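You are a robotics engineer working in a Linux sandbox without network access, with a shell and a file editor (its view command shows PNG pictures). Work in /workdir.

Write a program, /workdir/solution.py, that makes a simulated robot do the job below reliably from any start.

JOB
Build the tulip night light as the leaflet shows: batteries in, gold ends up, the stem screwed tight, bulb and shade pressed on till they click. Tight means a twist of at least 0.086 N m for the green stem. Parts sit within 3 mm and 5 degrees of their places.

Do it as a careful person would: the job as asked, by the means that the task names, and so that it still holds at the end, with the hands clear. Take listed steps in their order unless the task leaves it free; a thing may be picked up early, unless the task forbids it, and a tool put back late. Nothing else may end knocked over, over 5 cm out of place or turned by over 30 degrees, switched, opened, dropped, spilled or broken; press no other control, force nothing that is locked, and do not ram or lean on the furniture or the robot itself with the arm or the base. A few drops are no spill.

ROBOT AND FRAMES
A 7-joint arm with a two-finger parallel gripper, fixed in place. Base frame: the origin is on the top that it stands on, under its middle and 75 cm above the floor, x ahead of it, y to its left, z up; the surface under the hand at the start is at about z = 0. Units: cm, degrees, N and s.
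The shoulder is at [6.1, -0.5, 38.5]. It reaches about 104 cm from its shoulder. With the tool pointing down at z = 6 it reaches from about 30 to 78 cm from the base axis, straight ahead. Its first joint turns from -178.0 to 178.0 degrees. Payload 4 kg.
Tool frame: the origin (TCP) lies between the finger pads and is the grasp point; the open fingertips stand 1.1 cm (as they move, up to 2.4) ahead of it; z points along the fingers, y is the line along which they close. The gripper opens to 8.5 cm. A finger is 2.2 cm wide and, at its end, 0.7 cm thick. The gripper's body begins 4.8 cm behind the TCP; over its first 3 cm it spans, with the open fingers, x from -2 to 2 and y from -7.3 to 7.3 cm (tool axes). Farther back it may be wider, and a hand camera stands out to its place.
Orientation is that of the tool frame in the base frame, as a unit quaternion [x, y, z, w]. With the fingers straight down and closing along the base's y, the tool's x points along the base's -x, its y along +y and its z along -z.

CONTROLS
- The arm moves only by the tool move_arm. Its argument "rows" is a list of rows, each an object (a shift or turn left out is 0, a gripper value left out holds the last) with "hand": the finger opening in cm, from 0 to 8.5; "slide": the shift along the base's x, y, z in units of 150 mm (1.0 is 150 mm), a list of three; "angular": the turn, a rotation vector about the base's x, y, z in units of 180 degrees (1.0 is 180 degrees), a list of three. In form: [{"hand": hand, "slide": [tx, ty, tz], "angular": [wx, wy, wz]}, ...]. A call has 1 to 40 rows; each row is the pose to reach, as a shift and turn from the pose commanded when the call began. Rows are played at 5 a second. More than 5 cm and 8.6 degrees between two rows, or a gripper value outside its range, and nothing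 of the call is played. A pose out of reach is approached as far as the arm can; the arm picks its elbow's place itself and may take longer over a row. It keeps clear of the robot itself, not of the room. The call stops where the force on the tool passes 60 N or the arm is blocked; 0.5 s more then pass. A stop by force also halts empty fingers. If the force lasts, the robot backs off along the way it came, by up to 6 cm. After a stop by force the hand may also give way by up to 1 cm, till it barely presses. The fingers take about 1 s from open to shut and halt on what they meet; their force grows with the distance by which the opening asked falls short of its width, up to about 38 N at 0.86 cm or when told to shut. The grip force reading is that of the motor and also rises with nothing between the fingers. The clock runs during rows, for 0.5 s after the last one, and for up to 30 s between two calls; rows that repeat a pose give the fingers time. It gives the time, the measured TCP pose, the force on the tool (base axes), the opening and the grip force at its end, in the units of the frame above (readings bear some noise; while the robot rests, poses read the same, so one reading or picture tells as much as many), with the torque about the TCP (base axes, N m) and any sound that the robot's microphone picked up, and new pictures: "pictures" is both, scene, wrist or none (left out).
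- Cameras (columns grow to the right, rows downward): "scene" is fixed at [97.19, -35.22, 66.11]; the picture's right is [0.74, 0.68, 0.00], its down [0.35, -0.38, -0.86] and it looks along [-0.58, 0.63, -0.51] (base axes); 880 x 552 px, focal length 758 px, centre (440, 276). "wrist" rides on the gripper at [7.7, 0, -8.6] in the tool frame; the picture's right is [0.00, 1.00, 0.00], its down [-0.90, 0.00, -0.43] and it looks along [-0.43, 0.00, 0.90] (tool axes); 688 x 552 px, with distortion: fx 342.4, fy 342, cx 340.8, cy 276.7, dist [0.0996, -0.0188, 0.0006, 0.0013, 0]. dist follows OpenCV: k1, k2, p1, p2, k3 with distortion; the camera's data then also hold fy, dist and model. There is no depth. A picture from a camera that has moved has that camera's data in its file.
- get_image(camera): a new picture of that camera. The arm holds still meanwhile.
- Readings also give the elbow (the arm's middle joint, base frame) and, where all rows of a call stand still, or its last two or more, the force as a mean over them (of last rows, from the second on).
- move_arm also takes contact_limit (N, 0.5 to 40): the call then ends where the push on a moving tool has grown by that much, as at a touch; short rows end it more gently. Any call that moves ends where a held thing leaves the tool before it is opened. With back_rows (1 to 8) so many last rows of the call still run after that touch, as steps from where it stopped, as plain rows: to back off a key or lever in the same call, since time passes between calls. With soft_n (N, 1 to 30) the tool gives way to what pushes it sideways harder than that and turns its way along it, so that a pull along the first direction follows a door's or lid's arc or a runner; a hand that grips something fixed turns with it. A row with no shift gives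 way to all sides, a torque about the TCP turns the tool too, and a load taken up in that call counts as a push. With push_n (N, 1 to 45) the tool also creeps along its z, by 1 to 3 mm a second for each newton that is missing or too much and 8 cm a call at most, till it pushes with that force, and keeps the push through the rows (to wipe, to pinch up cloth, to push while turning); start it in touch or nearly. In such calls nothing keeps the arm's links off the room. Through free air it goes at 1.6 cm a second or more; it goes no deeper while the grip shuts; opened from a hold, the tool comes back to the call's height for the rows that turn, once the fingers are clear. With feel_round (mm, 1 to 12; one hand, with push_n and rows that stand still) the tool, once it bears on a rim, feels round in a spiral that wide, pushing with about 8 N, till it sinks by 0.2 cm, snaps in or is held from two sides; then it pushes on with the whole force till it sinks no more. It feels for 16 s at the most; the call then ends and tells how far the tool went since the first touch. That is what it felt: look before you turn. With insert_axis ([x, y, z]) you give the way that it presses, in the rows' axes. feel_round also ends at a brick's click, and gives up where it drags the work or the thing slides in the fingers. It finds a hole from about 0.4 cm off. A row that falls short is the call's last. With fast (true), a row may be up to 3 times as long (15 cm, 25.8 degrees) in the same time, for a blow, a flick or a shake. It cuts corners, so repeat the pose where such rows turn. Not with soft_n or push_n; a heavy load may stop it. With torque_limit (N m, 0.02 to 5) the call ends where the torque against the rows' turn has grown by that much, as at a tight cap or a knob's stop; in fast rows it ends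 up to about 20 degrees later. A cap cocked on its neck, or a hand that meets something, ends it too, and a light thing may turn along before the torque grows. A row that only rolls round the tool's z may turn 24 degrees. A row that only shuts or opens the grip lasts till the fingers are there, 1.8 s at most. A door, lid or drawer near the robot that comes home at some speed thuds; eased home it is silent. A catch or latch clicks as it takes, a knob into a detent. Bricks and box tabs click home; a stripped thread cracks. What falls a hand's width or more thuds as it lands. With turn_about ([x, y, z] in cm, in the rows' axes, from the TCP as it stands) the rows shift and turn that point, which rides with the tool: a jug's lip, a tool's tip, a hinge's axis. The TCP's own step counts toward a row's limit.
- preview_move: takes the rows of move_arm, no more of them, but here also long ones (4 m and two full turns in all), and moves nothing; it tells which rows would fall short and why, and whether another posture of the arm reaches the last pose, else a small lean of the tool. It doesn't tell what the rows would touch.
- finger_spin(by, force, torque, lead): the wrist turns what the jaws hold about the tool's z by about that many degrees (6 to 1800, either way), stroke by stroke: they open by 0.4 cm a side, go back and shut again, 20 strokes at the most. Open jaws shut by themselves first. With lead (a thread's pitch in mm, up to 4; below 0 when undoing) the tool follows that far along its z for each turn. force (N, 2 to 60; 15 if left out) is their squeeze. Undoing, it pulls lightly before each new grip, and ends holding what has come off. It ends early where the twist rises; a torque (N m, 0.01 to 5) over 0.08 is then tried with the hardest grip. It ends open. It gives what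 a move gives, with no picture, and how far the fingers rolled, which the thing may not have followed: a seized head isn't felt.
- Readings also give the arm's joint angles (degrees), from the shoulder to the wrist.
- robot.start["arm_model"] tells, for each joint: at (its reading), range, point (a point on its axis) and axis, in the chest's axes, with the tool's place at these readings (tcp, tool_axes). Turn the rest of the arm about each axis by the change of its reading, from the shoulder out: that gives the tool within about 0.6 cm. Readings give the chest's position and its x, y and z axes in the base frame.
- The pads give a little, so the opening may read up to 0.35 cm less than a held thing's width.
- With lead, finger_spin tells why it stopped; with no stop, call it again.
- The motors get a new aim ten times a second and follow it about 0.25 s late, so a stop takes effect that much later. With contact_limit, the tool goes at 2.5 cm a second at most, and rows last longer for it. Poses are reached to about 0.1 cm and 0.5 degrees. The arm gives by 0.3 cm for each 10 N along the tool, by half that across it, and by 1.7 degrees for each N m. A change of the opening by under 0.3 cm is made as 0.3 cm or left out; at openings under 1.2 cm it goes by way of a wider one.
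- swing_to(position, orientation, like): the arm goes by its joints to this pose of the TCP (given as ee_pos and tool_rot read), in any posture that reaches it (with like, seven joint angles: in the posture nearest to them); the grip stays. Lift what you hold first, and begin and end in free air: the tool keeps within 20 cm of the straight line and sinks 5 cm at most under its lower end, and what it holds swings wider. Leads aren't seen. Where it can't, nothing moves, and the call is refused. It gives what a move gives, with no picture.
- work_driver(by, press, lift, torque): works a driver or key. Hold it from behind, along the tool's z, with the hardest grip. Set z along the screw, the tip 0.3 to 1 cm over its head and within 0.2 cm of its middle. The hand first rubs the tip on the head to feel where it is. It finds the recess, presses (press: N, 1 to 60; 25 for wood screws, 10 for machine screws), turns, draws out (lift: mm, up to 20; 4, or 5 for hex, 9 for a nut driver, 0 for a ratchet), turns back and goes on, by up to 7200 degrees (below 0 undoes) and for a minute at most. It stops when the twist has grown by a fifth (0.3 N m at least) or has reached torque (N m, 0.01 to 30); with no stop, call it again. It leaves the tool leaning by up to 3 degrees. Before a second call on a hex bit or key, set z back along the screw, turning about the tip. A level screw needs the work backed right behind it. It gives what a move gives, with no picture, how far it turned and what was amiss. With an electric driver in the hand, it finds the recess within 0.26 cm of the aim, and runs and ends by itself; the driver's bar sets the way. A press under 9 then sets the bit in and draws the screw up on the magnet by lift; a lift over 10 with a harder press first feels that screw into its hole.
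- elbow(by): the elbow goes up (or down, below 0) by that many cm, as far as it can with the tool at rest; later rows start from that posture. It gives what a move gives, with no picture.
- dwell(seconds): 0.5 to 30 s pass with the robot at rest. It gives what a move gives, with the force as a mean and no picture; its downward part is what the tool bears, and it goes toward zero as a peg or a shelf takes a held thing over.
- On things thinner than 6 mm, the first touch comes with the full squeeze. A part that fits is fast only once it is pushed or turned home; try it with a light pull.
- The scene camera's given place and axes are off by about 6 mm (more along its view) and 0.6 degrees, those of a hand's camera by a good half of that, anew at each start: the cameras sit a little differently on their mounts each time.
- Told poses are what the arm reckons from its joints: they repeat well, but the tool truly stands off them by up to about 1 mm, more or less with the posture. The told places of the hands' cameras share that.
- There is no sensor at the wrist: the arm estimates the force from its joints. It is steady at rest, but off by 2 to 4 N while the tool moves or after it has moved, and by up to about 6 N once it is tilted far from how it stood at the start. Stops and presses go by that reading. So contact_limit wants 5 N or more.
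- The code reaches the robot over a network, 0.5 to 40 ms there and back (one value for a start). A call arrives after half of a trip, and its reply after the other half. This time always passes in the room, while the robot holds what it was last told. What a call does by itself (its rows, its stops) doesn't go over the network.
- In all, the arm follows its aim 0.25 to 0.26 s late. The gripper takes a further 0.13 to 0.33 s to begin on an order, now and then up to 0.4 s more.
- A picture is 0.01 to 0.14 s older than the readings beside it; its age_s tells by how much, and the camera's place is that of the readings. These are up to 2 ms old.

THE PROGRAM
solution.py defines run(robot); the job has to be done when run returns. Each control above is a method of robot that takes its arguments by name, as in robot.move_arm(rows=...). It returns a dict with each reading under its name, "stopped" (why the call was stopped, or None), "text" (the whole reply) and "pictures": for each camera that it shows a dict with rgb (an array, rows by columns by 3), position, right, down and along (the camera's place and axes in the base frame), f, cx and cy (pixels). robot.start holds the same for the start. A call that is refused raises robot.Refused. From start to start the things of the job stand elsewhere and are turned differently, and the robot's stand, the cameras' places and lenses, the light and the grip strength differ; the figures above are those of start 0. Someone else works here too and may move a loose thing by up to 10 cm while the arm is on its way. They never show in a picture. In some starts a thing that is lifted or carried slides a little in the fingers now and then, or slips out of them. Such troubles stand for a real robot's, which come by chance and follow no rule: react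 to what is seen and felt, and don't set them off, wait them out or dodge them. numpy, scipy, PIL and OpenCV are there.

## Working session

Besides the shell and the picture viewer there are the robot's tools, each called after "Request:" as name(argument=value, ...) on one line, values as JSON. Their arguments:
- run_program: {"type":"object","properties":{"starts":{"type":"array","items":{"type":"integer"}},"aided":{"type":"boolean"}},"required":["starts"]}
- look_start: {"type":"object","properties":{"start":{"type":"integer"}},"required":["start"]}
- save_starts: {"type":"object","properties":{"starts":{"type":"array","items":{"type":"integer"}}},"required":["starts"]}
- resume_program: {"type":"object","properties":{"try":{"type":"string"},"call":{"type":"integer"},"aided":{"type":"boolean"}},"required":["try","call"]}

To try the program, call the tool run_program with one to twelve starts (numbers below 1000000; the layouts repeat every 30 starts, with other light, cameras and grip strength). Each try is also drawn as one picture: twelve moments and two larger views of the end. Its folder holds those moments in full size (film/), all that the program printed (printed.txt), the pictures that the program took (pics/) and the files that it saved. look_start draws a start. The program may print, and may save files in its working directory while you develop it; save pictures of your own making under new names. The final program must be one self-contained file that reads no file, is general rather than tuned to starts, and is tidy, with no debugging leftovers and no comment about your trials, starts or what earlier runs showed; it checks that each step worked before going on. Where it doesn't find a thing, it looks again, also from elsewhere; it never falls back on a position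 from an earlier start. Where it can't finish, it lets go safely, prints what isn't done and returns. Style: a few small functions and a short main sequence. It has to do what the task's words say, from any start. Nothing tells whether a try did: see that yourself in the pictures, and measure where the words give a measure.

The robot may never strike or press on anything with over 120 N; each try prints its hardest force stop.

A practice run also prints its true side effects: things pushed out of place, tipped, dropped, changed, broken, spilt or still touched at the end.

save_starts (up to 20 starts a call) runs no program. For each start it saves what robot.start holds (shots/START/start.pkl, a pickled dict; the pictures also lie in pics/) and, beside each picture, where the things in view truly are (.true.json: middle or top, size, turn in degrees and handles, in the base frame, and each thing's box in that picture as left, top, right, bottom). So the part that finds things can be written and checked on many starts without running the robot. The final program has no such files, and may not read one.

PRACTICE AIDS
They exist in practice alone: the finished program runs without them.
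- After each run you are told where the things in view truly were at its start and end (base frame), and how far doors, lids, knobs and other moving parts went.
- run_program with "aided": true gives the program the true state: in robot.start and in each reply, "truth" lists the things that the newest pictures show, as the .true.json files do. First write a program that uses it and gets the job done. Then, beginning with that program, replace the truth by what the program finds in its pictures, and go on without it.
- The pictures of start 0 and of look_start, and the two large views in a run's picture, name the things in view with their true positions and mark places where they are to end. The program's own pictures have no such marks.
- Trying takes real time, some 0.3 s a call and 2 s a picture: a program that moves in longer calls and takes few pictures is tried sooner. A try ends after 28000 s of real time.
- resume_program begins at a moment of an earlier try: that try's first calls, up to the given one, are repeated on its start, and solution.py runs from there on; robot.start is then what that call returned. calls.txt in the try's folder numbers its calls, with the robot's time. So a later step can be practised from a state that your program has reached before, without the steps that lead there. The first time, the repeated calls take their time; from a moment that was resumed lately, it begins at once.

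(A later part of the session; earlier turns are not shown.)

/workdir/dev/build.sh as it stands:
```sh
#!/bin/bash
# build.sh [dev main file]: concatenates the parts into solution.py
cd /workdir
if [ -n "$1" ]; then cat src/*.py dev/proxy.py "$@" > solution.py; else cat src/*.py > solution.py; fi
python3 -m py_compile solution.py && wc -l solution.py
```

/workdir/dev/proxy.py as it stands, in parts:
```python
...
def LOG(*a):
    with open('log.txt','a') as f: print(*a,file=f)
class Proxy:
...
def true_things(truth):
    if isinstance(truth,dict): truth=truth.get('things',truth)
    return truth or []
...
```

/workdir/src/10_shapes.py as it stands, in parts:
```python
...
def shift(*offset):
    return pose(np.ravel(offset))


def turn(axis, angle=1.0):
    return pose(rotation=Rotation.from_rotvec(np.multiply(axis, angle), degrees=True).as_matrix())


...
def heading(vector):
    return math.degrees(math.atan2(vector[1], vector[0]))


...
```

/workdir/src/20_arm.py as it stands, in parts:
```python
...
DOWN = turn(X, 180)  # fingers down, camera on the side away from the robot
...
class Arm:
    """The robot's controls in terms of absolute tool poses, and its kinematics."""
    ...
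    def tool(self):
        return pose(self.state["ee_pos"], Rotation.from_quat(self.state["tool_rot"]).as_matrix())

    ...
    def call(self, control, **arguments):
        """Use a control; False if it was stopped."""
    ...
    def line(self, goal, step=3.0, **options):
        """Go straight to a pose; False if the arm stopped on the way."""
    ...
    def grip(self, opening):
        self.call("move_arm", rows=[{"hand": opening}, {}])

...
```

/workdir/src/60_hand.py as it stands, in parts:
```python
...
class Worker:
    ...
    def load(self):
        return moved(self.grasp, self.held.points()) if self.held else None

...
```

View /workdir/runs/012_start2/film.png

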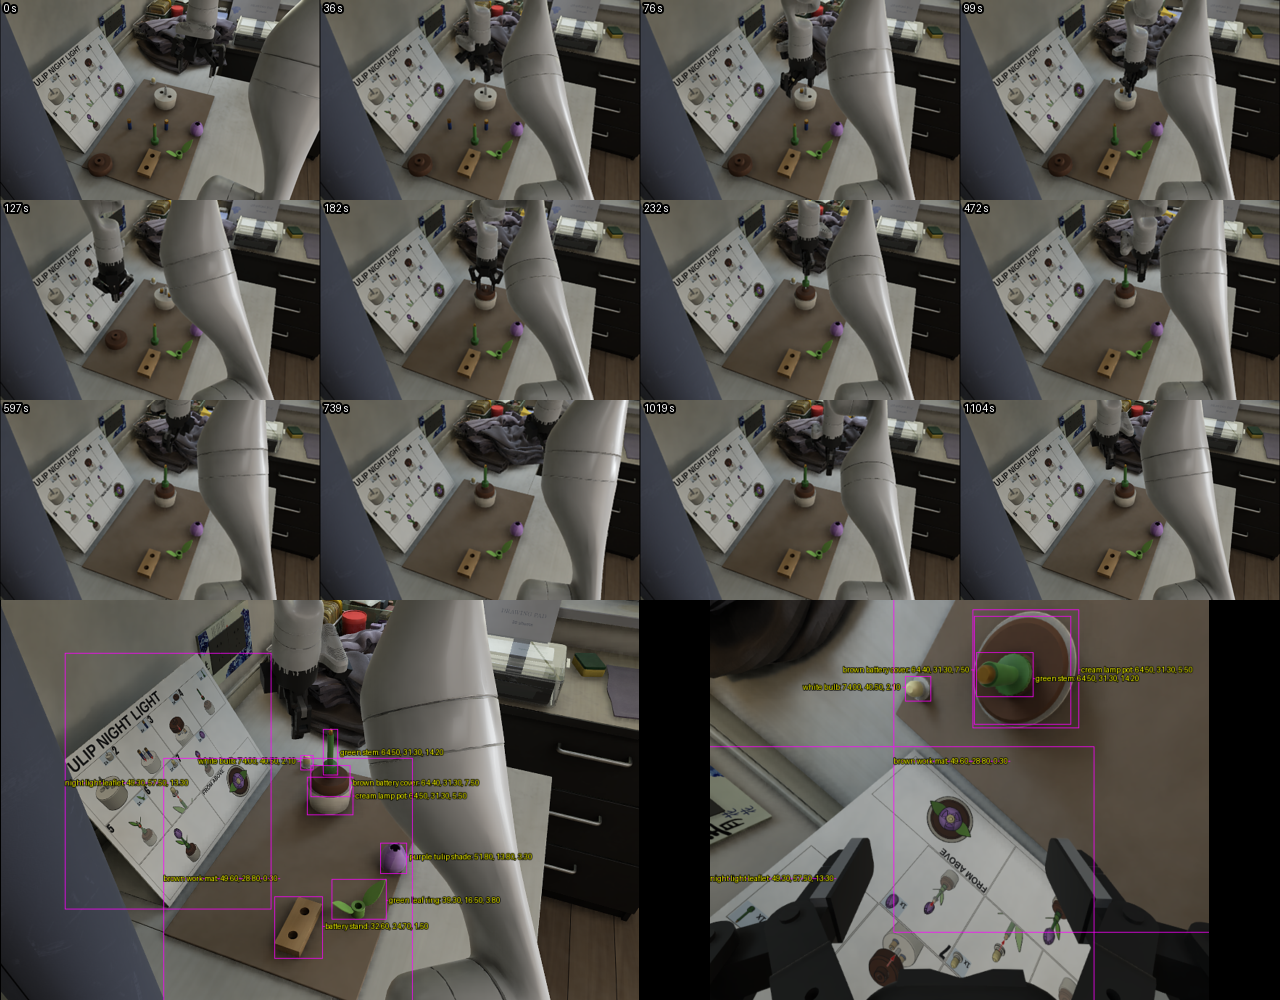

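```bash
cd /workdir && grep -n -E "finger_spin|>> (check_grasp|update|seated|insert|survey)|!!|heard" runs/012_start21/log.txt | cut -c1-270 | head -90; grep finger_spin runs/012_start2/log.txt | cut -c100-500 | sed -n 3,4p
```

```text
25:  >> survey ('pot [31.14 38.18  5.46] tilt 0.3 ERR [ 0.04  0.08 -0.04] true tilt 0 dyaw 1', 'mount [-0.21 -0.14 -0.16] [-0.1   0.23 -0.27]') [6.7s]
36:  >> update (True, 'battery [50.44 23.8   3.11] tilt 0.1 ERR [0.04 0.1  0.01] true tilt 0', 'ov 0.83') [0.1s]
41:  >> check_grasp ('battery [50.45 23.82  7.12] tilt 0.1 ERR [0.05 0.02 0.02] true tilt 0', 'ov 0.86', 'grasp [-0.14  0.01  5.2 ] axis [ 0.   -0.01 -1.  ]') [0.2s]
46:  >> check_grasp ('battery [25.22 38.87 13.8 ] tilt 0.2 ERR [0.12 0.07 0.  ] true tilt 0', 'ov 0.90', 'grasp [-0.13  0.02  5.22] axis [-0.   -0.01 -1.  ]') [0.2s]
47:  >> update (True, 'pot [31.12 38.2   5.45] tilt 0.1 ERR [ 0.02  0.1  -0.05] true tilt 0 dyaw 1', 'ov 0.85') [0.1s]
50:  >> check_grasp ('battery [29.15 38.47  9.8 ] tilt 0.4 ERR [0.05 0.07 0.  ] true tilt 0', 'ov 0.80', 'grasp [-0.17  0.01  5.24] axis [ 0.01 -0.01 -1.  ]') [0.2s]
51:  >> update (True, 'pot [31.12 38.21  5.45] tilt 0.2 ERR [ 0.02  0.11 -0.05] true tilt 0 dyaw 1', 'ov 0.79') [0.1s]
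55:  >> insert  [0.8s]
61:  >> seated (True, 'battery [29.04 38.4   4.83] tilt 0.3 ERR [ 0.04  0.   -0.17] true tilt 0', 'off [-0.01  0.02 -0.17] [-0.44 -0.05  0.  ]') [0.1s]
72:  >> update (True, 'battery [42.76 26.6   3.1 ] tilt 0.1 ERR [0.06 0.   0.  ] true tilt 0', 'ov 0.81') [0.1s]
77:  >> check_grasp ('battery [42.8  26.65  7.15] tilt 0.5 ERR [0.1  0.05 0.05] true tilt 0', 'ov 0.80', 'grasp [-0.12  0.01  5.17] axis [ 0.01  0.   -1.  ]') [0.2s]
82:  >> check_grasp ('battery [29.25 38.47 13.73] tilt 0.6 ERR [0.05 0.07 0.03] true tilt 1', 'ov 0.91', 'grasp [-0.15  0.01  5.25] axis [ 0. -0. -1.]') [0.2s]
83:  >> update (True, 'pot [31.14 38.2   5.45] tilt 0.1 ERR [ 0.04  0.1  -0.05] true tilt 0 dyaw 0', 'ov 0.79') [0.1s]
88:  >> check_grasp ('battery [33.26 38.03  9.74] tilt 0.8 ERR [-0.04  0.13 -0.06] true tilt 0', 'ov 0.89', 'grasp [-0.16  0.01  5.32] axis [-0.01 -0.01 -1.  ]') [0.2s]
89:  >> update (True, 'pot [31.14 38.2   5.46] tilt 0.1 ERR [ 0.04  0.1  -0.04] true tilt 0 dyaw 0', 'ov 0.79') [0.1s]
93:  >> insert  [1.1s]
99:  >> seated (True, 'battery [33.18 37.89  4.85] tilt 0.3 ERR [-0.02 -0.01 -0.15] true tilt 0', 'off [ 0.04  0.07 -0.15] [ 0.05 -0.22  0.  ]') [0.1s]
109:  >> update (True, 'cover [33.94 17.55  2.3 ] tilt 0.2 ERR [ 0.04  0.05 -0.  ] true tilt 0', 'ov 0.97') [0.1s]
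114:  >> check_grasp ('cover [33.83 17.53  6.33] tilt 0.5 ERR [0.03 0.03 0.03] true tilt 0', 'ov 0.94', 'grasp [-0.19  0.    4.89] axis [ 0.01 -0.   -1.  ]') [0.2s]
118:  >> check_grasp ('cover [28.84 35.14 17.47] tilt 0.1 ERR [0.04 0.04 0.07] true tilt 0', 'ov 0.91', 'grasp [-0.2   0.01  4.89] axis [ 0.01 -0.   -1.  ]') [0.3s]
119:  >> update (True, 'pot [31.11 38.18  5.41] tilt 0.3 ERR [ 0.01  0.08 -0.09] true tilt 0 dyaw -0', 'ov 0.91') [0.1s]
122:  >> check_grasp ('cover [31.2  38.4  13.43] tilt 0.2 ERR [0.   0.1  0.03] true tilt 0', 'ov 0.90', 'grasp [-0.2   0.01  4.89] axis [ 0.01 -0.01 -1.  ]') [0.2s]
123:  >> update (True, 'pot [31.12 38.18  5.42] tilt 0.2 ERR [ 0.02  0.08 -0.08] true tilt 0 dyaw -0', 'ov 1.00') [0.1s]
127:  >> insert  [1.0s]
133:  >> seated (True, 'cover [31.2  38.2   7.31] tilt 0.8 ERR [ 0.1  -0.   -0.19] true tilt 0', 'off [-0.05 -0.04 -0.16] [-0.49 -0.79  0.  ]') [0.2s]
143:  >> update (True, 'stem [47.57 35.12  5.61] tilt 0.3 ERR [0.07 0.02 0.01] true tilt 0', 'ov 0.99') [0.1s]
148:  >> check_grasp ('stem [47.54 35.05  9.55] tilt 0.8 ERR [ 0.04 -0.05 -0.05] true tilt 0', 'ov 0.94', 'grasp [-0.15 -0.01  7.59] axis [-0.01  0.   -1.  ]') [0.2s]
152:  >> check_grasp ('stem [27.52 39.83 20.72] tilt 0.8 ERR [-0.08  0.13 -0.18] true tilt 1', 'ov 0.95', 'grasp [-0.13  0.01  7.65] axis [-0.02 -0.   -1.  ]') [0.4s]
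153:  >> update (True, 'pot [31.21 38.24  5.42] tilt 0.8 ERR [ 0.11  0.14 -0.08] true tilt 0 dyaw -0', 'ov 0.96') [0.2s]
156:  >> check_grasp ('stem [31.39 38.39 16.78] tilt 0.6 ERR [-0.01  0.09 -0.12] true tilt 1', 'ov 0.94', 'grasp [-0.12  0.01  7.63] axis [-0.02 -0.   -1.  ]') [0.3s]
157:  >> update (True, 'pot [31.19 38.23  5.42] tilt 0.8 ERR [ 0.09  0.13 -0.08] true tilt 0 dyaw -0', 'ov 0.98') [0.1s]
164:  >> check_grasp ('stem [27.67 39.98 20.82] tilt 0.8 ERR [-0.03  0.08 -0.18] true tilt 2', 'ov 0.95', 'grasp [-0.14  0.01  7.67] axis [-0.02 -0.   -1.  ]') [0.2s]
165:  >> update (True, 'pot [31.18 38.24  5.43] tilt 1.1 ERR [ 0.08  0.14 -0.07] true tilt 0 dyaw -0', 'ov 0.96') [0.1s]
168:  >> check_grasp ('stem [31.38 38.44 16.82] tilt 1.2 ERR [-0.02  0.14 -0.08] true tilt 2', 'ov 0.95', 'grasp [-0.11  0.01  7.61] axis [-0.02 -0.   -1.  ]') [0.2s]
169:  >> update (True, 'pot [31.17 38.23  5.43] tilt 0.8 ERR [ 0.07  0.13 -0.07] true tilt 0 dyaw -0', 'ov 0.98') [0.1s]
174:  >> insert  [2.2s]
175:112 finger_spin {'by': 720, 'force': 15, 'torque': 0.12, 'lead': 1} t246 [31.04 38.14 16.89] F [3.8, -0.5, 1.1] w1.88 q [61, 37, 8, 103, -9, 40, -71] mean force: [4.0, -0.4, 1.08] | fingers rolled: 720.0 | strokes: 6
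176:113 finger_spin {'by': 720, 'force': 15, 'torque': 0.12, 'lead': 1} t304 [31.1  38.1  16.72] F [2.5, -0.6, -0.6] w1.88 q [61, 38, 8, 103, -10, 40, -70] mean force: [2.52, -0.62, -0.6] | fingers rolled: 720.0 | strokes: 6
177:114 finger_spin {'by': 720, 'force': 15, 'torque': 0.12, 'lead': 1} t316 [31.08 38.09 16.71] F [3.6, -0.8, -1.1] w1.88 q [63, 38, 11, 103, -13, 40, -79] mean force: [3.62, -0.85, -1.1] | fingers rolled: 2.0 | strokes: 2 | stopped: the twist at the wrist rose to the 
178:115 finger_spin {'by': 720, 'force': 15, 'torque': 0.12, 'lead': 1} t327 [31.1  38.07 16.7 ] F [3.0, 0.8, 0.1] w1.88 q [64, 38, 12, 103, -14, 40, -82] mean force: [2.94, 0.92, 0.13] | fingers rolled: 2.0 | strokes: 2 | stopped: the twist at the wrist rose to the tor
184:  >> seated (True, 'stem [31.17 38.13 14.27] tilt 0.4 ERR [0.17 0.03 0.07] true tilt 0', 'off [0.03 0.13 0.09] [-1.12  0.21 -0.  ]') [0.2s]
195:  >> update (True, 'ring [46.88 14.11  3.74] tilt 0.3 ERR [ 0.08  0.01 -0.06] true tilt 0 dyaw 0', 'ov 0.99') [0.1s]
200:  >> check_grasp ('ring [46.89 14.01  7.72] tilt 0.3 ERR [-0.01  0.01 -0.08] true tilt 0 dyaw 1', 'ov 0.96', 'grasp [-0.17 -0.02  3.36] axis [ 0.  0. -1.]') [0.2s]
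204:  >> check_grasp ('ring [27.82 40.08 27.98] tilt 0.7 ERR [ 0.02  0.08 -0.02] true tilt 1 dyaw 1', 'ov 0.99', 'grasp [-0.12 -0.01  3.33] axis [-0. -0. -1.]') [0.2s]
205:  >> update (True, 'pot [31.15 38.23  5.44] tilt 0.4 ERR [ 0.15  0.13 -0.06] true tilt 0 dyaw -0', 'ov 0.96') [0.2s]
208:  >> check_grasp ('ring [31.16 38.2  23.88] tilt 0.7 ERR [ 0.06  0.1  -0.12] true tilt 1 dyaw 0', 'ov 0.99', 'grasp [-0.16 -0.01  3.37] axis [-0.  0. -1.]') [0.1s]
209:  >> update (True, 'pot [31.15 38.23  5.44] tilt 0.3 ERR [ 0.15  0.13 -0.06] true tilt 0 dyaw -0', 'ov 0.96') [0.1s]
216:  >> check_grasp ('ring [27.54 39.7  28.  ] tilt 0.3 ERR [ 0.04  0.1  -0.1 ] true tilt 1 dyaw 0', 'ov 0.99', 'grasp [-0.13 -0.    3.33] axis [ 0.01 -0.01 -1.  ]') [0.2s]
217:  >> update (True, 'pot [31.15 38.24  5.45] tilt 0.3 ERR [ 0.15  0.14 -0.05] true tilt 0 dyaw -0', 'ov 0.96') [0.1s]
220:  >> check_grasp ('ring [31.19 38.27 23.92] tilt 1.0 ERR [0.09 0.07 0.02] true tilt 1 dyaw -0', 'ov 0.98', 'grasp [-0.11 -0.02  3.3 ] axis [ 0.01  0.   -1.  ]') [0.2s]
221:  >> update (True, 'pot [31.15 38.23  5.46] tilt 0.2 ERR [ 0.15  0.13 -0.04] true tilt 0 dyaw -0', 'ov 0.96') [0.1s]
225:  >> insert  [1.8s]
231:  >> seated (True, 'ring [31.05 38.11 13.98] tilt 1.6 ERR [ 0.05  0.01 -0.22] true tilt 0 dyaw 2', 'off [-0.01  0.06 -0.23] [-0.8   1.14  3.32]') [0.2s]
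242:  >> update (True, 'bulb [41.46 41.21  2.11] tilt 0.1 ERR [0.06 0.01 0.01] true tilt 0', 'ov 0.99') [0.1s]
263:  >> update (True, 'bulb [42.15 33.38  2.12] tilt 0.1 ERR [0.05 0.08 0.02] true tilt 0', 'ov 0.98') [0.1s]
268:  >> check_grasp ('bulb [41.8  33.31  5.4 ] tilt 24.0 ERR [-0.3   0.01 -0.7 ] true tilt 0', 'ov 0.88', 'grasp [ 0.11 -0.01  3.73] axis [-0.4   0.   -0.92]') [0.1s]
272:  >> check_grasp ('bulb [33.66 36.26 28.07] tilt 3.8 ERR [ 0.26 -0.14 -0.23] true tilt 24', 'ov 0.47', 'grasp [0.22 0.   3.4 ] axis [-0.34  0.   -0.94]') [0.1s]
273:  >> update (True, 'pot [31.14 38.15  5.38] tilt 0.4 ERR [ 0.04  0.05 -0.12] true tilt 0 dyaw -2', 'ov 0.93') [0.2s]
276:  >> check_grasp ('bulb [30.99 38.09 22.07] tilt 2.0 ERR [ 0.19 -0.11 -0.23] true tilt 20', 'ov 0.38', 'grasp [ 0.2  -0.01  3.38] axis [-0.3   0.   -0.95]') [0.1s]
277:  >> update (True, 'pot [31.15 38.16  5.37] tilt 0.4 ERR [ 0.05  0.06 -0.13] true tilt 0 dyaw -2', 'ov 0.75') [0.2s]
278:  !! insert TROUBLE the bulb sits askew in the fingers
281:  >> check_grasp ('bulb [30.99 38.15 25.14] tilt 2.5 ERR [ 0.19 -0.15 -0.16] true tilt 20', 'ov 0.42', 'grasp [ 0.2  -0.02  3.36] axis [-0.3   0.01 -0.95]') [0.2s]
285:  >> check_grasp ('bulb [46.03 29.26  5.13] tilt 3.3 ERR [ 0.03 -0.04 -0.07] true tilt 17', 'ov 0.41', 'grasp [ 0.2  -0.01  3.26] axis [-0.24  0.   -0.97]') [0.3s]
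302:  >> update (True, 'bulb [46.1  28.79  2.11] tilt 0.1 ERR [ 0.   -0.01  0.01] true tilt 0', 'ov 0.97') [0.1s]
307:  >> check_grasp ('bulb [46.19 28.89  6.14] tilt 9.6 ERR [0.09 0.09 0.04] true tilt 0', 'ov 0.58', 'grasp [ 0.25 -0.01  3.1 ] axis [-0.16  0.   -0.99]') [0.2s]
311:  >> check_grasp ('bulb [27.32 36.67 26.56] tilt 6.4 ERR [ 0.02  0.07 -0.14] true tilt 9', 'ov 0.73', 'grasp [ 0.26 -0.01  3.25] axis [-0.26  0.   -0.96]') [0.2s]
312:  >> update (True, 'pot [31.11 38.2   5.43] tilt 0.4 ERR [ 0.01  0.1  -0.07] true tilt 0 dyaw -2', 'ov 0.90') [0.2s]
315:  >> check_grasp ('bulb [31.2  38.2  22.14] tilt 0.5 ERR [ 0.   -0.   -0.16] true tilt 15', 'ov 0.68', 'grasp [ 0.25 -0.01  3.27] axis [-0.26 -0.   -0.96]') [0.2s]
316:  >> update (True, 'pot [31.12 38.24  5.44] tilt 0.3 ERR [ 0.02  0.14 -0.06] true tilt 0 dyaw -2', 'ov 0.93') [0.2s]
317:  !! insert TROUBLE the bulb sits askew in the fingers
320:  >> check_grasp ('bulb [31.14 38.16 25.11] tilt 2.9 ERR [-0.06 -0.04 -0.19] true tilt 15', 'ov 0.73', 'grasp [ 0.26 -0.01  3.32] axis [-0.31 -0.   -0.95]') [0.2s]
324:  >> check_grasp ('bulb [41.53 29.03  4.92] tilt 1.8 ERR [-0.17  0.03 -0.28] true tilt 18', 'ov 0.80', 'grasp [ 0.23 -0.01  3.41] axis [-0.33 -0.   -0.94]') [0.1s]
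342:  >> update (True, 'bulb [41.31 28.97  2.09] tilt 0.1 ERR [ 0.01  0.07 -0.01] true tilt 0', 'ov 0.99') [0.1s]
347:  >> check_grasp ('bulb [41.19 28.87  5.69] tilt 14.7 ERR [-0.11 -0.03 -0.41] true tilt 0', 'ov 0.79', 'grasp [ 0.06 -0.01  3.52] axis [-0.25  0.   -0.97]') [0.2s]
351:  >> check_grasp ('bulb [33.28 35.16 27.27] tilt 4.1 ERR [ 0.18 -0.14 -0.23] true tilt 15', 'ov 0.47', 'grasp [ 0.2  -0.02  3.39] axis [-0.32  0.01 -0.95]') [0.1s]
352:  >> update (True, 'pot [31.12 38.23  5.46] tilt 0.2 ERR [ 0.02  0.13 -0.04] true tilt 0 dyaw -2', 'ov 0.83') [0.2s]
355:  >> check_grasp ('bulb [31.06 38.24 22.18] tilt 0.7 ERR [ 0.16 -0.16 -0.22] true tilt 19', 'ov 0.47', 'grasp [ 0.21 -0.02  3.39] axis [-0.33  0.01 -0.94]') [0.2s]
356:  >> update (True, 'pot [31.11 38.19  5.41] tilt 0.2 ERR [ 0.01  0.09 -0.09] true tilt 0 dyaw -2', 'ov 0.83') [0.2s]
357:  !! insert TROUBLE the bulb sits askew in the fingers
360:  >> check_grasp ('bulb [31.06 38.24 25.22] tilt 0.4 ERR [ 0.16 -0.16 -0.18] true tilt 19', 'ov 0.47', 'grasp [ 0.2  -0.02  3.38] axis [-0.32  0.02 -0.95]') [0.2s]
364:  >> check_grasp ('bulb [47.43 29.08  5.07] tilt 0.7 ERR [ 0.13 -0.22 -0.23] true tilt 19', 'ov 0.45', 'grasp [ 0.17 -0.03  3.39] axis [-0.31  0.01 -0.95]') [0.1s]
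382:  >> update (True, 'bulb [47.65 28.85  2.11] tilt 0.0 ERR [0.05 0.05 0.01] true tilt 0', 'ov 0.98') [0.1s]
387:  >> check_grasp ('bulb [47.65 28.9   6.07] tilt 12.0 ERR [ 0.05  0.1  -0.03] true tilt 0', 'ov 0.56', 'grasp [ 0.24 -0.01  3.17] axis [-0.21  0.   -0.98]') [0.3s]
391:  >> check_grasp ('bulb [27.   37.69 26.69] tilt 3.1 ERR [-0.2  -0.01 -0.41] true tilt 12', 'ov 0.81', 'grasp [0.06 0.01 3.56] axis [-0.26  0.   -0.97]') [0.1s]
392:  >> update (True, 'pot [31.11 38.2   5.45] tilt 0.2 ERR [ 0.01  0.1  -0.05] true tilt 0 dyaw -2', 'ov 0.91') [0.2s]
395:  >> check_grasp ('bulb [31.1  38.2  22.06] tilt 4.8 ERR [-0.4   0.   -0.44] true tilt 14', 'ov 0.85', 'grasp [ 0.07 -0.01  3.67] axis [-0.33 -0.   -0.95]') [0.1s]
396:  >> update (True, 'pot [31.13 38.23  5.44] tilt 0.3 ERR [ 0.03  0.13 -0.06] true tilt 0 dyaw -2', 'ov 0.96') [0.2s]
397:  !! insert TROUBLE the bulb sits askew in the fingers
400:  >> check_grasp ('bulb [31.13 38.23 25.11] tilt 3.0 ERR [-0.27  0.03 -0.39] true tilt 14', 'ov 0.86', 'grasp [ 0.05 -0.01  3.65] axis [-0.3  -0.   -0.95]') [0.2s]
404:  >> check_grasp ('bulb [43.34 30.62  5.3 ] tilt 1.8 ERR [-0.16  0.02 -0.2 ] true tilt 17', 'ov 0.86', 'grasp [ 0.22 -0.01  3.39] axis [-0.32 -0.01 -0.95]') [0.2s]
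7, 1.2, -0.9] w0.00 q [16, 63, -30, 50, 26, 74, 103] mean force: [-2.3, 0.87, -1.4] | fingers rolled: 160.0 | strokes: 3 | stopped: the grip shut on nothing
4, 1.2, -1.7] w0.00 q [16, 63, -30, 50, 26, 73, 103] mean force: [-2.62, 1.25, -1.19] | fingers rolled: 0.0 | strokes: 0 | stopped: the jaws are shut, and hold nothing
```

```bash
cd /workdir && sed -n '150,158p' runs/012_start2/calls.txt && grep -n -E "^(10[0-9]|11[01]|13[0-9]|14[0-3]) " runs/012_start21/log.txt | cut -c1-200
cat > dev/m3.py <<'E'
def run(robot):
    R=Proxy(robot)
    R.start=dict(robot.start); R.start.setdefault('arm_model',pickle.load(open('/workdir/shots/2/start.pkl','rb'))['arm_model'])
    arm=Arm(R)
    def tell(tag):
        T={x['name'].split()[-1]:x for x in true_things(robot.preview_move(rows=[dict(slide=[0,0,0])])['truth'])}
        LOG('   ',tag,'M',arm.state['moment'],*[(k,T[k]['centre'],T[k]['yaw'],T[k]['tilt']) for k in ('stem','pot') if k in T])
    arm.call('move_arm',rows=[{}],pictures='both'); tell('start')
    base=arm.tool; axis=shift(63.0,30.5,base[2,3])@turn(Z,heading(base[:,0]))@DOWN
    for i in range(12):
        rows=[{'slide':[0,0,-0.25/15],'angular':list(arm.aim[:3,2]*a/180)} for a in [0]+list(range(20,181,20))]
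        arm.aim=shift(0,0,-.25)@arm.aim@turn(Z,180)
        ok=arm.call('move_arm',rows=rows,torque_limit=0.12); tell('stroke')
        arm.call('dwell',seconds=.5); tell('dwell')
        arm.grip(3); tell('open')
        mid=axis@turn(Z,90)
        arm.line(mid) ; arm.line(axis); arm.grip(0); tell('shut')
E
dev/build.sh dev/m3.py
```

```text
150 237.2 s move_arm
151 237.2 s get_image
152 238.8 s move_arm
153 240.1 s move_arm
154 241.8 s move_arm
155 300.2 s finger_spin
156 359.7 s finger_spin
157 394.3 s finger_spin
158 396.4 s finger_spin
158:100 move_arm {'rows': 3} t171 [31.5  38.27 18.66] F [1.6, 1.1, 1.7] w1.20 q [56, 36, 0, 100, -1, 44, -77] 
159:101 move_arm {'rows': 3, 'contact_limit': 6} t172 [31.48 38.26 18.25] F [-0.6, -0.1, 1.6] w1.20 q [56, 37, 0, 101, -1, 44, -77] 
160:102 move_arm {'rows': 6, 'contact_limit': 6} t173 [31.6  38.24 17.79] F [2.9, -0.6, 2.1] w1.20 q [56, 37, 0, 101, -1, 43, -77] stopped in row 5: the force on the tool changed by as much as was ask
161:103 move_arm {'rows': 3} t174 [31.57 38.22 19.38] F [2.6, -0.5, 0.1] w1.20 q [56, 35, 0, 100, -1, 45, -77] 
162:104 move_arm {'rows': 3} t176 [27.84 39.86 23.49] F [3.0, -1.3, -0.7] w1.20 q [60, 31, 0, 99, -2, 51, -82] 
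163:105 picture
166:106 move_arm {'rows': 3} t177 [31.5  38.36 19.42] F [3.4, -0.8, 1.2] w1.20 q [55, 36, 0, 99, -2, 46, -76] 
167:107 picture
170:108 move_arm {'rows': 3} t179 [31.45 38.29 18.64] F [3.1, -1.3, 1.8] w1.20 q [55, 36, 0, 100, -2, 45, -76] 
171:109 move_arm {'rows': 3, 'contact_limit': 6} t180 [31.46 38.33 18.22] F [3.2, -0.5, 0.4] w1.20 q [56, 37, 0, 101, -2, 44, -77] 
172:110 move_arm {'rows': 6, 'contact_limit': 6} t181 [31.47 38.37 17.81] F [1.8, -1.2, 2.3] w1.20 q [56, 37, 0, 101, -2, 43, -77] stopped in row 5: the force on the tool changed by as much as was ask
173:111 move_arm {'rows': 4, 'push_n': 9, 'feel_round': 4} t188 [31.06 38.11 17.08] F [4.1, 1.1, 1.9] w1.20 q [57, 37, 1, 103, -1, 40, -78] mean force: [2.61, -0.18, 7.28] | the tool went since the fi
199:130 picture
201:131 move_arm {'rows': 4} t352 [46.86 14.09 15.07] F [2.4, 1.1, -0.8] w2.32 q [18, 37, -2, 109, 3, 34, 58] 
202:132 swing_to {} t360 [27.79 40.   28.1 ] F [3.7, -0.9, -0.8] w2.32 q [61, 28, 0, 95, 0, 59, -84] 
203:133 picture
206:134 move_arm {'rows': 3} t362 [31.19 38.11 24.03] F [1.8, 0.3, 0.6] w2.32 q [57, 30, 1, 99, -1, 50, -79] 
207:135 picture
210:136 move_arm {'rows': 3} t363 [31.17 38.11 23.33] F [4.3, 1.4, 1.4] w2.32 q [57, 31, 1, 100, -1, 49, -79] 
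211:137 move_arm {'rows': 3, 'contact_limit': 6} t364 [31.26 38.07 22.88] F [3.6, 0.3, -0.3] w2.32 q [57, 31, 1, 100, 0, 49, -79] 
212:138 move_arm {'rows': 35, 'contact_limit': 6} t366 [31.25 38.1  21.32] F [1.6, -0.5, 1.0] w2.32 q [57, 33, 1, 100, 0, 47, -79] stopped in row 8: the force on the tool changed by as much as was ask
213:139 move_arm {'rows': 4} t368 [31.22 38.08 24.09] F [2.4, -1.0, -1.9] w2.32 q [57, 30, 1, 99, 0, 51, -79] 
214:140 move_arm {'rows': 3} t369 [27.5  39.63 28.11] F [1.8, 0.4, -1.2] w2.32 q [62, 26, 0, 96, 0, 57, -84] 
215:141 picture
218:142 move_arm {'rows': 3} t370 [31.13 38.2  24.01] F [1.8, 1.3, 0.5] w2.32 q [58, 30, 2, 99, 0, 50, -80] 
219:143 picture
1289 solution.py
```

Request:
resume_program(try="012_start2", call=154, aided=true)

```text
start 2: the program ran to its end; ended at 393 s after 122 calls; force stops 0; side effects: tulip stem is still touched; picture: runs/013_start2/film.png
truly, at the start (base frame, cm): cream lamp pot middle [63.0, 30.5, 5.5], turned 72.0 degrees; blue battery middle [49.5, 25.0, 3.1], turned -8.0 degrees; blue battery middle [44.7, 38.1, 3.1], turned -151.0 degrees; brown battery cover middle [25.9, 39.7, 2.3], turned 131.0 degrees; green leaf ring middle [39.3, 16.5, 3.8], turned -40.0 degrees; green stem middle [41.9, 26.6, 5.6], turned 39.0 degrees; white bulb middle [74.0, 40.5, 2.1], turned 157.0 degrees; purple tulip shade middle [51.8, 13.8, 3.3], turned 47.0 degrees; brown work mat middle [49.6, 28.8, 0.3], turned 0.0 degrees; battery stand middle [32.6, 24.7, 1.5], turned 0.0 degrees
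truly, at the end (base frame, cm): cream lamp pot middle [63.0, 30.4, 5.5], turned 71.0 degrees; brown battery cover middle [63.0, 30.4, 7.5], turned 27.0 degrees; green leaf ring middle [39.3, 16.5, 3.8], turned -40.0 degrees; green stem middle [63.0, 30.4, 14.3], turned -48.0 degrees; white bulb middle [74.0, 40.5, 2.1], turned 157.0 degrees; purple tulip shade middle [51.8, 13.8, 3.3], turned 47.0 degrees; brown work mat middle [49.6, 28.8, 0.3], turned 0.0 degrees; night light leaflet middle [49.3, 57.5, 13.3], turned 1.0 degrees; battery stand middle [32.6, 24.7, 1.5], turned 0.0 degrees; dark brown hand towel middle [100.1, 43.8, 1.3], its own corners [[113.4, 52.1, 0.3], [103.4, 23.6, 0.4], [108.3, 28.6, 0.4], [115.9, 50.0, 0.9]], 27% lying open
```

```bash
cd /workdir; grep -E "torque_limit|stroke|dwell M|open|shut" runs/013_start2/log.txt | sed -e 's/np.float64//g' | cut -c1-260; sed -n 173p runs/012_start21/log.txt | cut -c150-700; grep -E "^14[4-8] " runs/012_start21/log.txt | cut -c1-400
```

```text
2 move_arm {'rows': 10, 'torque_limit': 0.12} t247 [63.11 30.18 17.36] F [-1.0, 3.4, 4.5] w1.16 q [52, 81, 94, 57, -86, 99, -176] out of reach, approached as far as the arm can: row 8 (row 8: joint 7 at its end (1 is at the shoulder); short by 0.2 cm and 8.0 d
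    stroke M [-0.28, -0.09, -0.02] ('stem', [63.0, 30.2, 14.6], -147.0, 1) ('pot', [63.0, 30.4, 5.5], 72.0, 1)
    dwell M [-0.29, -0.08, -0.02] ('stem', [63.0, 30.2, 14.6], -147.0, 1) ('pot', [63.0, 30.4, 5.5], 72.0, 1)
    open M [0.04, -0.07, -0.02] ('stem', [63.0, 30.5, 14.6], -147.0, 0) ('pot', [63.0, 30.5, 5.5], 72.0, 0)
    shut M [-0.26, -0.08, 0.04] ('stem', [63.0, 30.5, 14.6], -147.0, 0) ('pot', [63.0, 30.5, 5.5], 72.0, 0)
8 move_arm {'rows': 10, 'torque_limit': 0.12} t260 [63.   30.46 17.4 ] F [-0.7, -0.3, 0.8] w1.19 q [53, 80, 92, 57, -83, 97, -138] stopped in row 6: the torque grew by the amount asked; the commanded pose is now the measured one
    stroke M [-0.16, -0.03, 0.01] ('stem', [63.0, 30.5, 14.5], 120.0, 0) ('pot', [63.0, 30.5, 5.5], 72.0, 0)
    dwell M [-0.16, -0.04, 0.01] ('stem', [63.0, 30.5, 14.5], 120.0, 0) ('pot', [63.0, 30.5, 5.5], 72.0, 0)
    open M [-0.06, 0.03, 0.06] ('stem', [63.0, 30.5, 14.5], 120.0, 0) ('pot', [63.0, 30.5, 5.5], 72.0, 0)
    shut M [0.04, 0.26, 0.06] ('stem', [63.0, 30.5, 14.5], 120.0, 0) ('pot', [63.0, 30.5, 5.5], 72.0, 0)
14 move_arm {'rows': 10, 'torque_limit': 0.12} t272 [62.91 30.4  17.36] F [2.7, 2.4, 2.0] w1.16 q [54, 84, 101, 58, -91, 102, -176] out of reach, approached as far as the arm can: row 8 (row 8: joint 7 at its end (1 is at the shoulder); short by 0.2 cm and 9.0
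    stroke M [-0.3, 0.07, 0.0] ('stem', [62.9, 30.4, 14.5], -12.0, 1) ('pot', [63.0, 30.4, 5.5], 72.0, 0)
    dwell M [-0.28, 0.08, 0.0] ('stem', [62.9, 30.4, 14.5], -12.0, 1) ('pot', [63.0, 30.4, 5.5], 72.0, 0)
    open M [-0.26, 0.06, 0.12] ('stem', [63.0, 30.5, 14.5], -12.0, 0) ('pot', [63.0, 30.5, 5.5], 72.0, 0)
    shut M [0.04, 0.09, -0.1] ('stem', [63.0, 30.4, 14.5], -12.0, 0) ('pot', [63.0, 30.4, 5.5], 72.0, 0)
20 move_arm {'rows': 10, 'torque_limit': 0.12} t282 [62.98 30.47 17.13] F [0.8, 2.7, -0.8] w1.19 q [54, 82, 96, 57, -86, 99, -50] stopped in row 3: the torque grew by the amount asked; the commanded pose is now the measured one
    stroke M [-0.36, 0.07, 0.09] ('stem', [63.0, 30.4, 14.5], -18.0, 0) ('pot', [63.0, 30.5, 5.5], 72.0, 0)
    dwell M [-0.36, 0.11, 0.09] ('stem', [63.0, 30.4, 14.5], -18.0, 0) ('pot', [63.0, 30.5, 5.5], 72.0, 0)
    open M [-0.33, 0.05, 0.07] ('stem', [63.0, 30.5, 14.5], -18.0, 0) ('pot', [63.0, 30.5, 5.5], 72.0, 0)
    shut M [-0.12, -0.17, -0.02] ('stem', [63.0, 30.5, 14.5], -18.0, 0) ('pot', [63.0, 30.5, 5.5], 72.0, 0)
26 move_arm {'rows': 10, 'torque_limit': 0.12} t295 [62.98 30.51 17.39] F [-0.1, -0.5, 0.2] w1.19 q [53, 82, 95, 57, -86, 99, -69] stopped in row 3: the torque grew by the amount asked; the commanded pose is now the measured one
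    stroke M [-0.02, 0.05, -0.02] ('stem', [63.0, 30.5, 14.5], -42.0, 0) ('pot', [63.0, 30.5, 5.5], 72.0, 0)
    dwell M [0.03, 0.02, -0.02] ('stem', [63.0, 30.5, 14.5], -42.0, 0) ('pot', [63.0, 30.5, 5.5], 72.0, 0)
    open M [0.01, 0.02, -0.03] ('stem', [63.0, 30.5, 14.5], -42.0, 0) ('pot', [63.0, 30.5, 5.5], 72.0, 0)
    shut M [-0.32, -0.06, 0.06] ('stem', [63.0, 30.5, 14.5], -42.0, 0) ('pot', [63.0, 30.5, 5.5], 72.0, 0)
32 move_arm {'rows': 10, 'torque_limit': 0.12} t308 [63.   30.51 17.38] F [-1.4, -0.5, 4.7] w1.19 q [53, 82, 96, 56, -87, 100, -175] out of reach, approached as far as the arm can: row 8 (row 8: joint 7 at its end (1 is at the shoulder); short by 0.0 cm and 10
    stroke M [-0.15, 0.17, -0.01] ('stem', [63.0, 30.5, 14.5], -172.0, 0) ('pot', [63.0, 30.5, 5.5], 72.0, 0)
    dwell M [-0.13, 0.18, -0.02] ('stem', [63.0, 30.5, 14.5], -172.0, 0) ('pot', [63.0, 30.5, 5.5], 72.0, 0)
    open M [-0.15, 0.12, -0.03] ('stem', [63.0, 30.5, 14.5], -172.0, 0) ('pot', [63.0, 30.5, 5.5], 72.0, 0)
    shut M [-0.15, 0.29, 0.12] ('stem', [63.0, 30.5, 14.5], -172.0, 0) ('pot', [63.0, 30.5, 5.5], 72.0, 0)
38 move_arm {'rows': 10, 'torque_limit': 0.12} t321 [63.   30.49 17.35] F [-0.5, -0.5, 2.5] w1.16 q [54, 82, 97, 57, -87, 100, -175] out of reach, approached as far as the arm can: row 8 (row 8: joint 7 at its end (1 is at the shoulder); short by 0.0 cm and 10
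    stroke M [-0.09, 0.04, 0.02] ('stem', [63.0, 30.5, 14.4], 57.0, 0) ('pot', [63.0, 30.5, 5.5], 72.0, 0)
    dwell M [-0.1, 0.05, 0.03] ('stem', [63.0, 30.5, 14.4], 57.0, 0) ('pot', [63.0, 30.5, 5.5], 72.0, 0)
    open M [-0.09, -0.11, 0.0] ('stem', [63.0, 30.5, 14.4], 57.0, 0) ('pot', [63.0, 30.5, 5.5], 72.0, 0)
    shut M [0.07, -0.04, -0.02] ('stem', [63.0, 30.5, 14.4], 57.0, 0) ('pot', [63.0, 30.5, 5.5], 72.0, 0)
44 move_arm {'rows': 10, 'torque_limit': 0.12} t335 [63.05 30.5  17.08] F [-0.9, 0.2, 3.4] w1.19 q [53, 82, 96, 57, -87, 100, -175] out of reach, approached as far as the arm can: row 8 (row 8: joint 7 at its end (1 is at the shoulder); short by 0.0 cm and 10.
    stroke M [-0.19, 0.02, -0.1] ('stem', [63.0, 30.5, 14.4], -73.0, 0) ('pot', [63.0, 30.5, 5.5], 72.0, 0)
    dwell M [-0.18, 0.0, -0.1] ('stem', [63.0, 30.5, 14.4], -73.0, 0) ('pot', [63.0, 30.5, 5.5], 72.0, 0)
    open M [-0.12, 0.08, -0.14] ('stem', [63.0, 30.5, 14.4], -74.0, 0) ('pot', [63.0, 30.5, 5.5], 72.0, 0)
    shut M [-0.08, 0.01, 0.08] ('stem', [63.0, 30.5, 14.4], -74.0, 0) ('pot', [63.0, 30.5, 5.5], 72.0, 0)
50 move_arm {'rows': 10, 'torque_limit': 0.12} t347 [63.04 30.48 17.19] F [2.0, 1.8, 3.8] w1.19 q [53, 83, 98, 57, -88, 100, -175] out of reach, approached as far as the arm can: row 8 (row 8: joint 7 at its end (1 is at the shoulder); short by 0.0 cm and 9.0 
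    stroke M [-0.31, 0.21, -0.24] ('stem', [63.0, 30.5, 14.3], 156.0, 0) ('pot', [63.0, 30.5, 5.5], 72.0, 0)
    dwell M [-0.27, 0.18, -0.23] ('stem', [63.0, 30.5, 14.3], 156.0, 0) ('pot', [63.0, 30.5, 5.5], 72.0, 0)
    open M [-0.11, 0.03, -0.12] ('stem', [63.0, 30.5, 14.3], 156.0, 0) ('pot', [63.0, 30.5, 5.5], 72.0, 0)
    shut M [-0.11, 0.14, -0.07] ('stem', [63.0, 30.5, 14.3], 156.0, 0) ('pot', [63.0, 30.5, 5.5], 72.0, 0)
56 move_arm {'rows': 10, 'torque_limit': 0.12} t358 [62.98 30.55 17.34] F [0.8, -0.2, 0.0] w1.19 q [53, 82, 97, 57, -88, 100, -65] stopped in row 3: the torque grew by the amount asked; the commanded pose is now the measured one
    stroke M [0.01, 0.27, 0.0] ('stem', [63.0, 30.5, 14.3], 135.0, 0) ('pot', [63.0, 30.5, 5.5], 72.0, 0)
    dwell M [0.0, 0.28, 0.0] ('stem', [63.0, 30.5, 14.3], 135.0, 0) ('pot', [63.0, 30.5, 5.5], 72.0, 0)
    open M [0.0, 0.3, -0.02] ('stem', [63.0, 30.5, 14.3], 135.0, 0) ('pot', [63.0, 30.5, 5.5], 72.0, 0)
    shut M [-0.12, -0.08, 0.14] ('stem', [63.0, 30.5, 14.3], 135.0, 0) ('pot', [63.0, 30.5, 5.5], 72.0, 0)
62 move_arm {'rows': 10, 'torque_limit': 0.12} t372 [62.92 30.44 17.34] F [2.6, 1.5, 1.9] w1.19 q [54, 85, 102, 58, -92, 103, -175] out of reach, approached as far as the arm can: row 8 (row 8: joint 7 at its end (1 is at the shoulder); short by 0.2 cm and 9.0
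    stroke M [-0.19, 0.24, -0.07] ('stem', [62.9, 30.4, 14.3], 4.0, 0) ('pot', [63.0, 30.4, 5.5], 72.0, 0)
    dwell M [-0.17, 0.23, -0.1] ('stem', [62.9, 30.4, 14.3], 4.0, 0) ('pot', [63.0, 30.4, 5.5], 72.0, 0)
    open M [-0.18, 0.01, -0.17] ('stem', [63.0, 30.4, 14.3], 4.0, 0) ('pot', [63.0, 30.4, 5.5], 72.0, 0)
    shut M [0.09, 0.03, -0.05] ('stem', [63.0, 30.4, 14.3], 4.0, 0) ('pot', [63.0, 30.4, 5.5], 72.0, 0)
68 move_arm {'rows': 10, 'torque_limit': 0.12} t384 [63.   30.54 17.2 ] F [1.3, 0.5, -0.4] w1.19 q [53, 82, 95, 57, -86, 99, -97] stopped in row 5: the torque grew by the amount asked; the commanded pose is now the measured one
    stroke M [-0.05, 0.07, -0.01] ('stem', [63.0, 30.4, 14.3], -48.0, 0) ('pot', [63.0, 30.4, 5.5], 71.0, 0)
    dwell M [-0.03, 0.05, -0.03] ('stem', [63.0, 30.4, 14.3], -48.0, 0) ('pot', [63.0, 30.4, 5.5], 71.0, 0)
    open M [-0.06, 0.17, -0.05] ('stem', [63.0, 30.4, 14.3], -48.0, 0) ('pot', [63.0, 30.4, 5.5], 71.0, 0)
    shut M [-0.13, 0.07, -0.12] ('stem', [63.0, 30.4, 14.3], -48.0, 0) ('pot', [63.0, 30.4, 5.5], 71.0, 0)
2.61, -0.18, 7.28] | the tool went since the first touch: [-0.41, -0.23, -0.69] | stopped in row 4: it sank and bears again, or is held from two sides; the commanded pose is now the measured one
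144 move_arm {'rows': 3} t372 [31.15 38.19 23.28] F [2.7, 0.1, 0.8] w2.32 q [58, 31, 2, 99, 0, 50, -80] 
145 move_arm {'rows': 3, 'contact_limit': 6} t373 [31.16 38.16 22.85] F [4.1, 0.3, 0.4] w2.32 q [58, 31, 1, 100, 0, 49, -80] 
146 move_arm {'rows': 34, 'contact_limit': 6} t380 [31.17 38.12 15.67] F [0.2, 1.1, 0.4] w2.28 q [58, 38, 1, 104, -1, 38, -80] stopped in row 31: the force on the tool changed by as much as was asked; the commanded pose now lies on the row's line, as far along as the tool got
147 move_arm {'rows': 2} t381 [31.22 38.19 15.66] F [1.4, 1.2, 0.6] w3.88 q [58, 39, 1, 103, -1, 38, -80] mean force: [0.93, 0.98, 0.54]
148 move_arm {'rows': 4} t382 [31.17 38.17 21.65] F [3.2, 0.7, -0.7] w3.88 q [58, 32, 2, 100, 0, 47, -80] 
```

```bash
cd /workdir && cat > dev/m3.py <<'E'
def run(robot):
    R=Proxy(robot)
    R.start=dict(robot.start); R.start.setdefault('arm_model',pickle.load(open('/workdir/shots/2/start.pkl','rb'))['arm_model'])
    arm=Arm(R)
    def tell(tag):
        T={x['name'].split()[-1]:x for x in true_things(robot.preview_move(rows=[dict(slide=[0,0,0])])['truth'])}
        LOG('   ',tag,'M',arm.state['moment'],'axis',arm.tool[:3,2]*57.3,*[(k,T[k]['centre'],T[k]['yaw'],T[k]['tilt']) for k in ('stem','pot') if k in T])
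    arm.call('move_arm',rows=[{}],pictures='both'); tell('start')
    base=arm.tool; axis=shift(63.0,30.5,base[2,3])@turn(Z,heading(base[:,0]))@DOWN
    arm.grip(2.2)
    for i in range(12):
        arm.aim=arm.tool; arm.line(axis); tell('centred')
        arm.call('finger_spin',by=[120,120,150,180,240,240][min(i,5)],force=15,torque=0.13,lead=[1,4][i>0]); tell('spun')
E
dev/build.sh dev/m3.py
```

```text
1285 solution.py
```

Request:
resume_program(try="012_start2", call=154, aided=true)

```text
start 2: the program ran to its end; ended at 464 s after 51 calls; force stops 0; side effects: none; picture: runs/014_start2/film.png
truly, at the start (base frame, cm): cream lamp pot middle [63.0, 30.5, 5.5], turned 72.0 degrees; blue battery middle [49.5, 25.0, 3.1], turned -8.0 degrees; blue battery middle [44.7, 38.1, 3.1], turned -151.0 degrees; brown battery cover middle [25.9, 39.7, 2.3], turned 131.0 degrees; green leaf ring middle [39.3, 16.5, 3.8], turned -40.0 degrees; green stem middle [41.9, 26.6, 5.6], turned 39.0 degrees; white bulb middle [74.0, 40.5, 2.1], turned 157.0 degrees; purple tulip shade middle [51.8, 13.8, 3.3], turned 47.0 degrees; brown work mat middle [49.6, 28.8, 0.3], turned 0.0 degrees; battery stand middle [32.6, 24.7, 1.5], turned 0.0 degrees
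truly, at the end (base frame, cm): cream lamp pot middle [62.9, 30.6, 5.5], turned 69.0 degrees; brown battery cover middle [62.9, 30.5, 7.5], turned 25.0 degrees; green leaf ring middle [39.3, 16.5, 3.8], turned -40.0 degrees; green stem middle [62.9, 30.6, 14.2], turned -38.0 degrees; white bulb middle [74.0, 40.5, 2.1], turned 157.0 degrees; purple tulip shade middle [51.8, 13.8, 3.3], turned 47.0 degrees; brown work mat middle [49.6, 28.8, 0.3], turned 0.0 degrees; night light leaflet middle [49.3, 57.5, 13.3], turned 1.0 degrees; battery stand middle [32.6, 24.7, 1.5], turned 0.0 degrees; dark brown hand towel middle [100.1, 43.8, 1.3], its own corners [[113.4, 52.1, 0.3], [103.4, 23.6, 0.4], [108.3, 28.6, 0.4], [115.9, 50.0, 0.9]], 27% lying open
```

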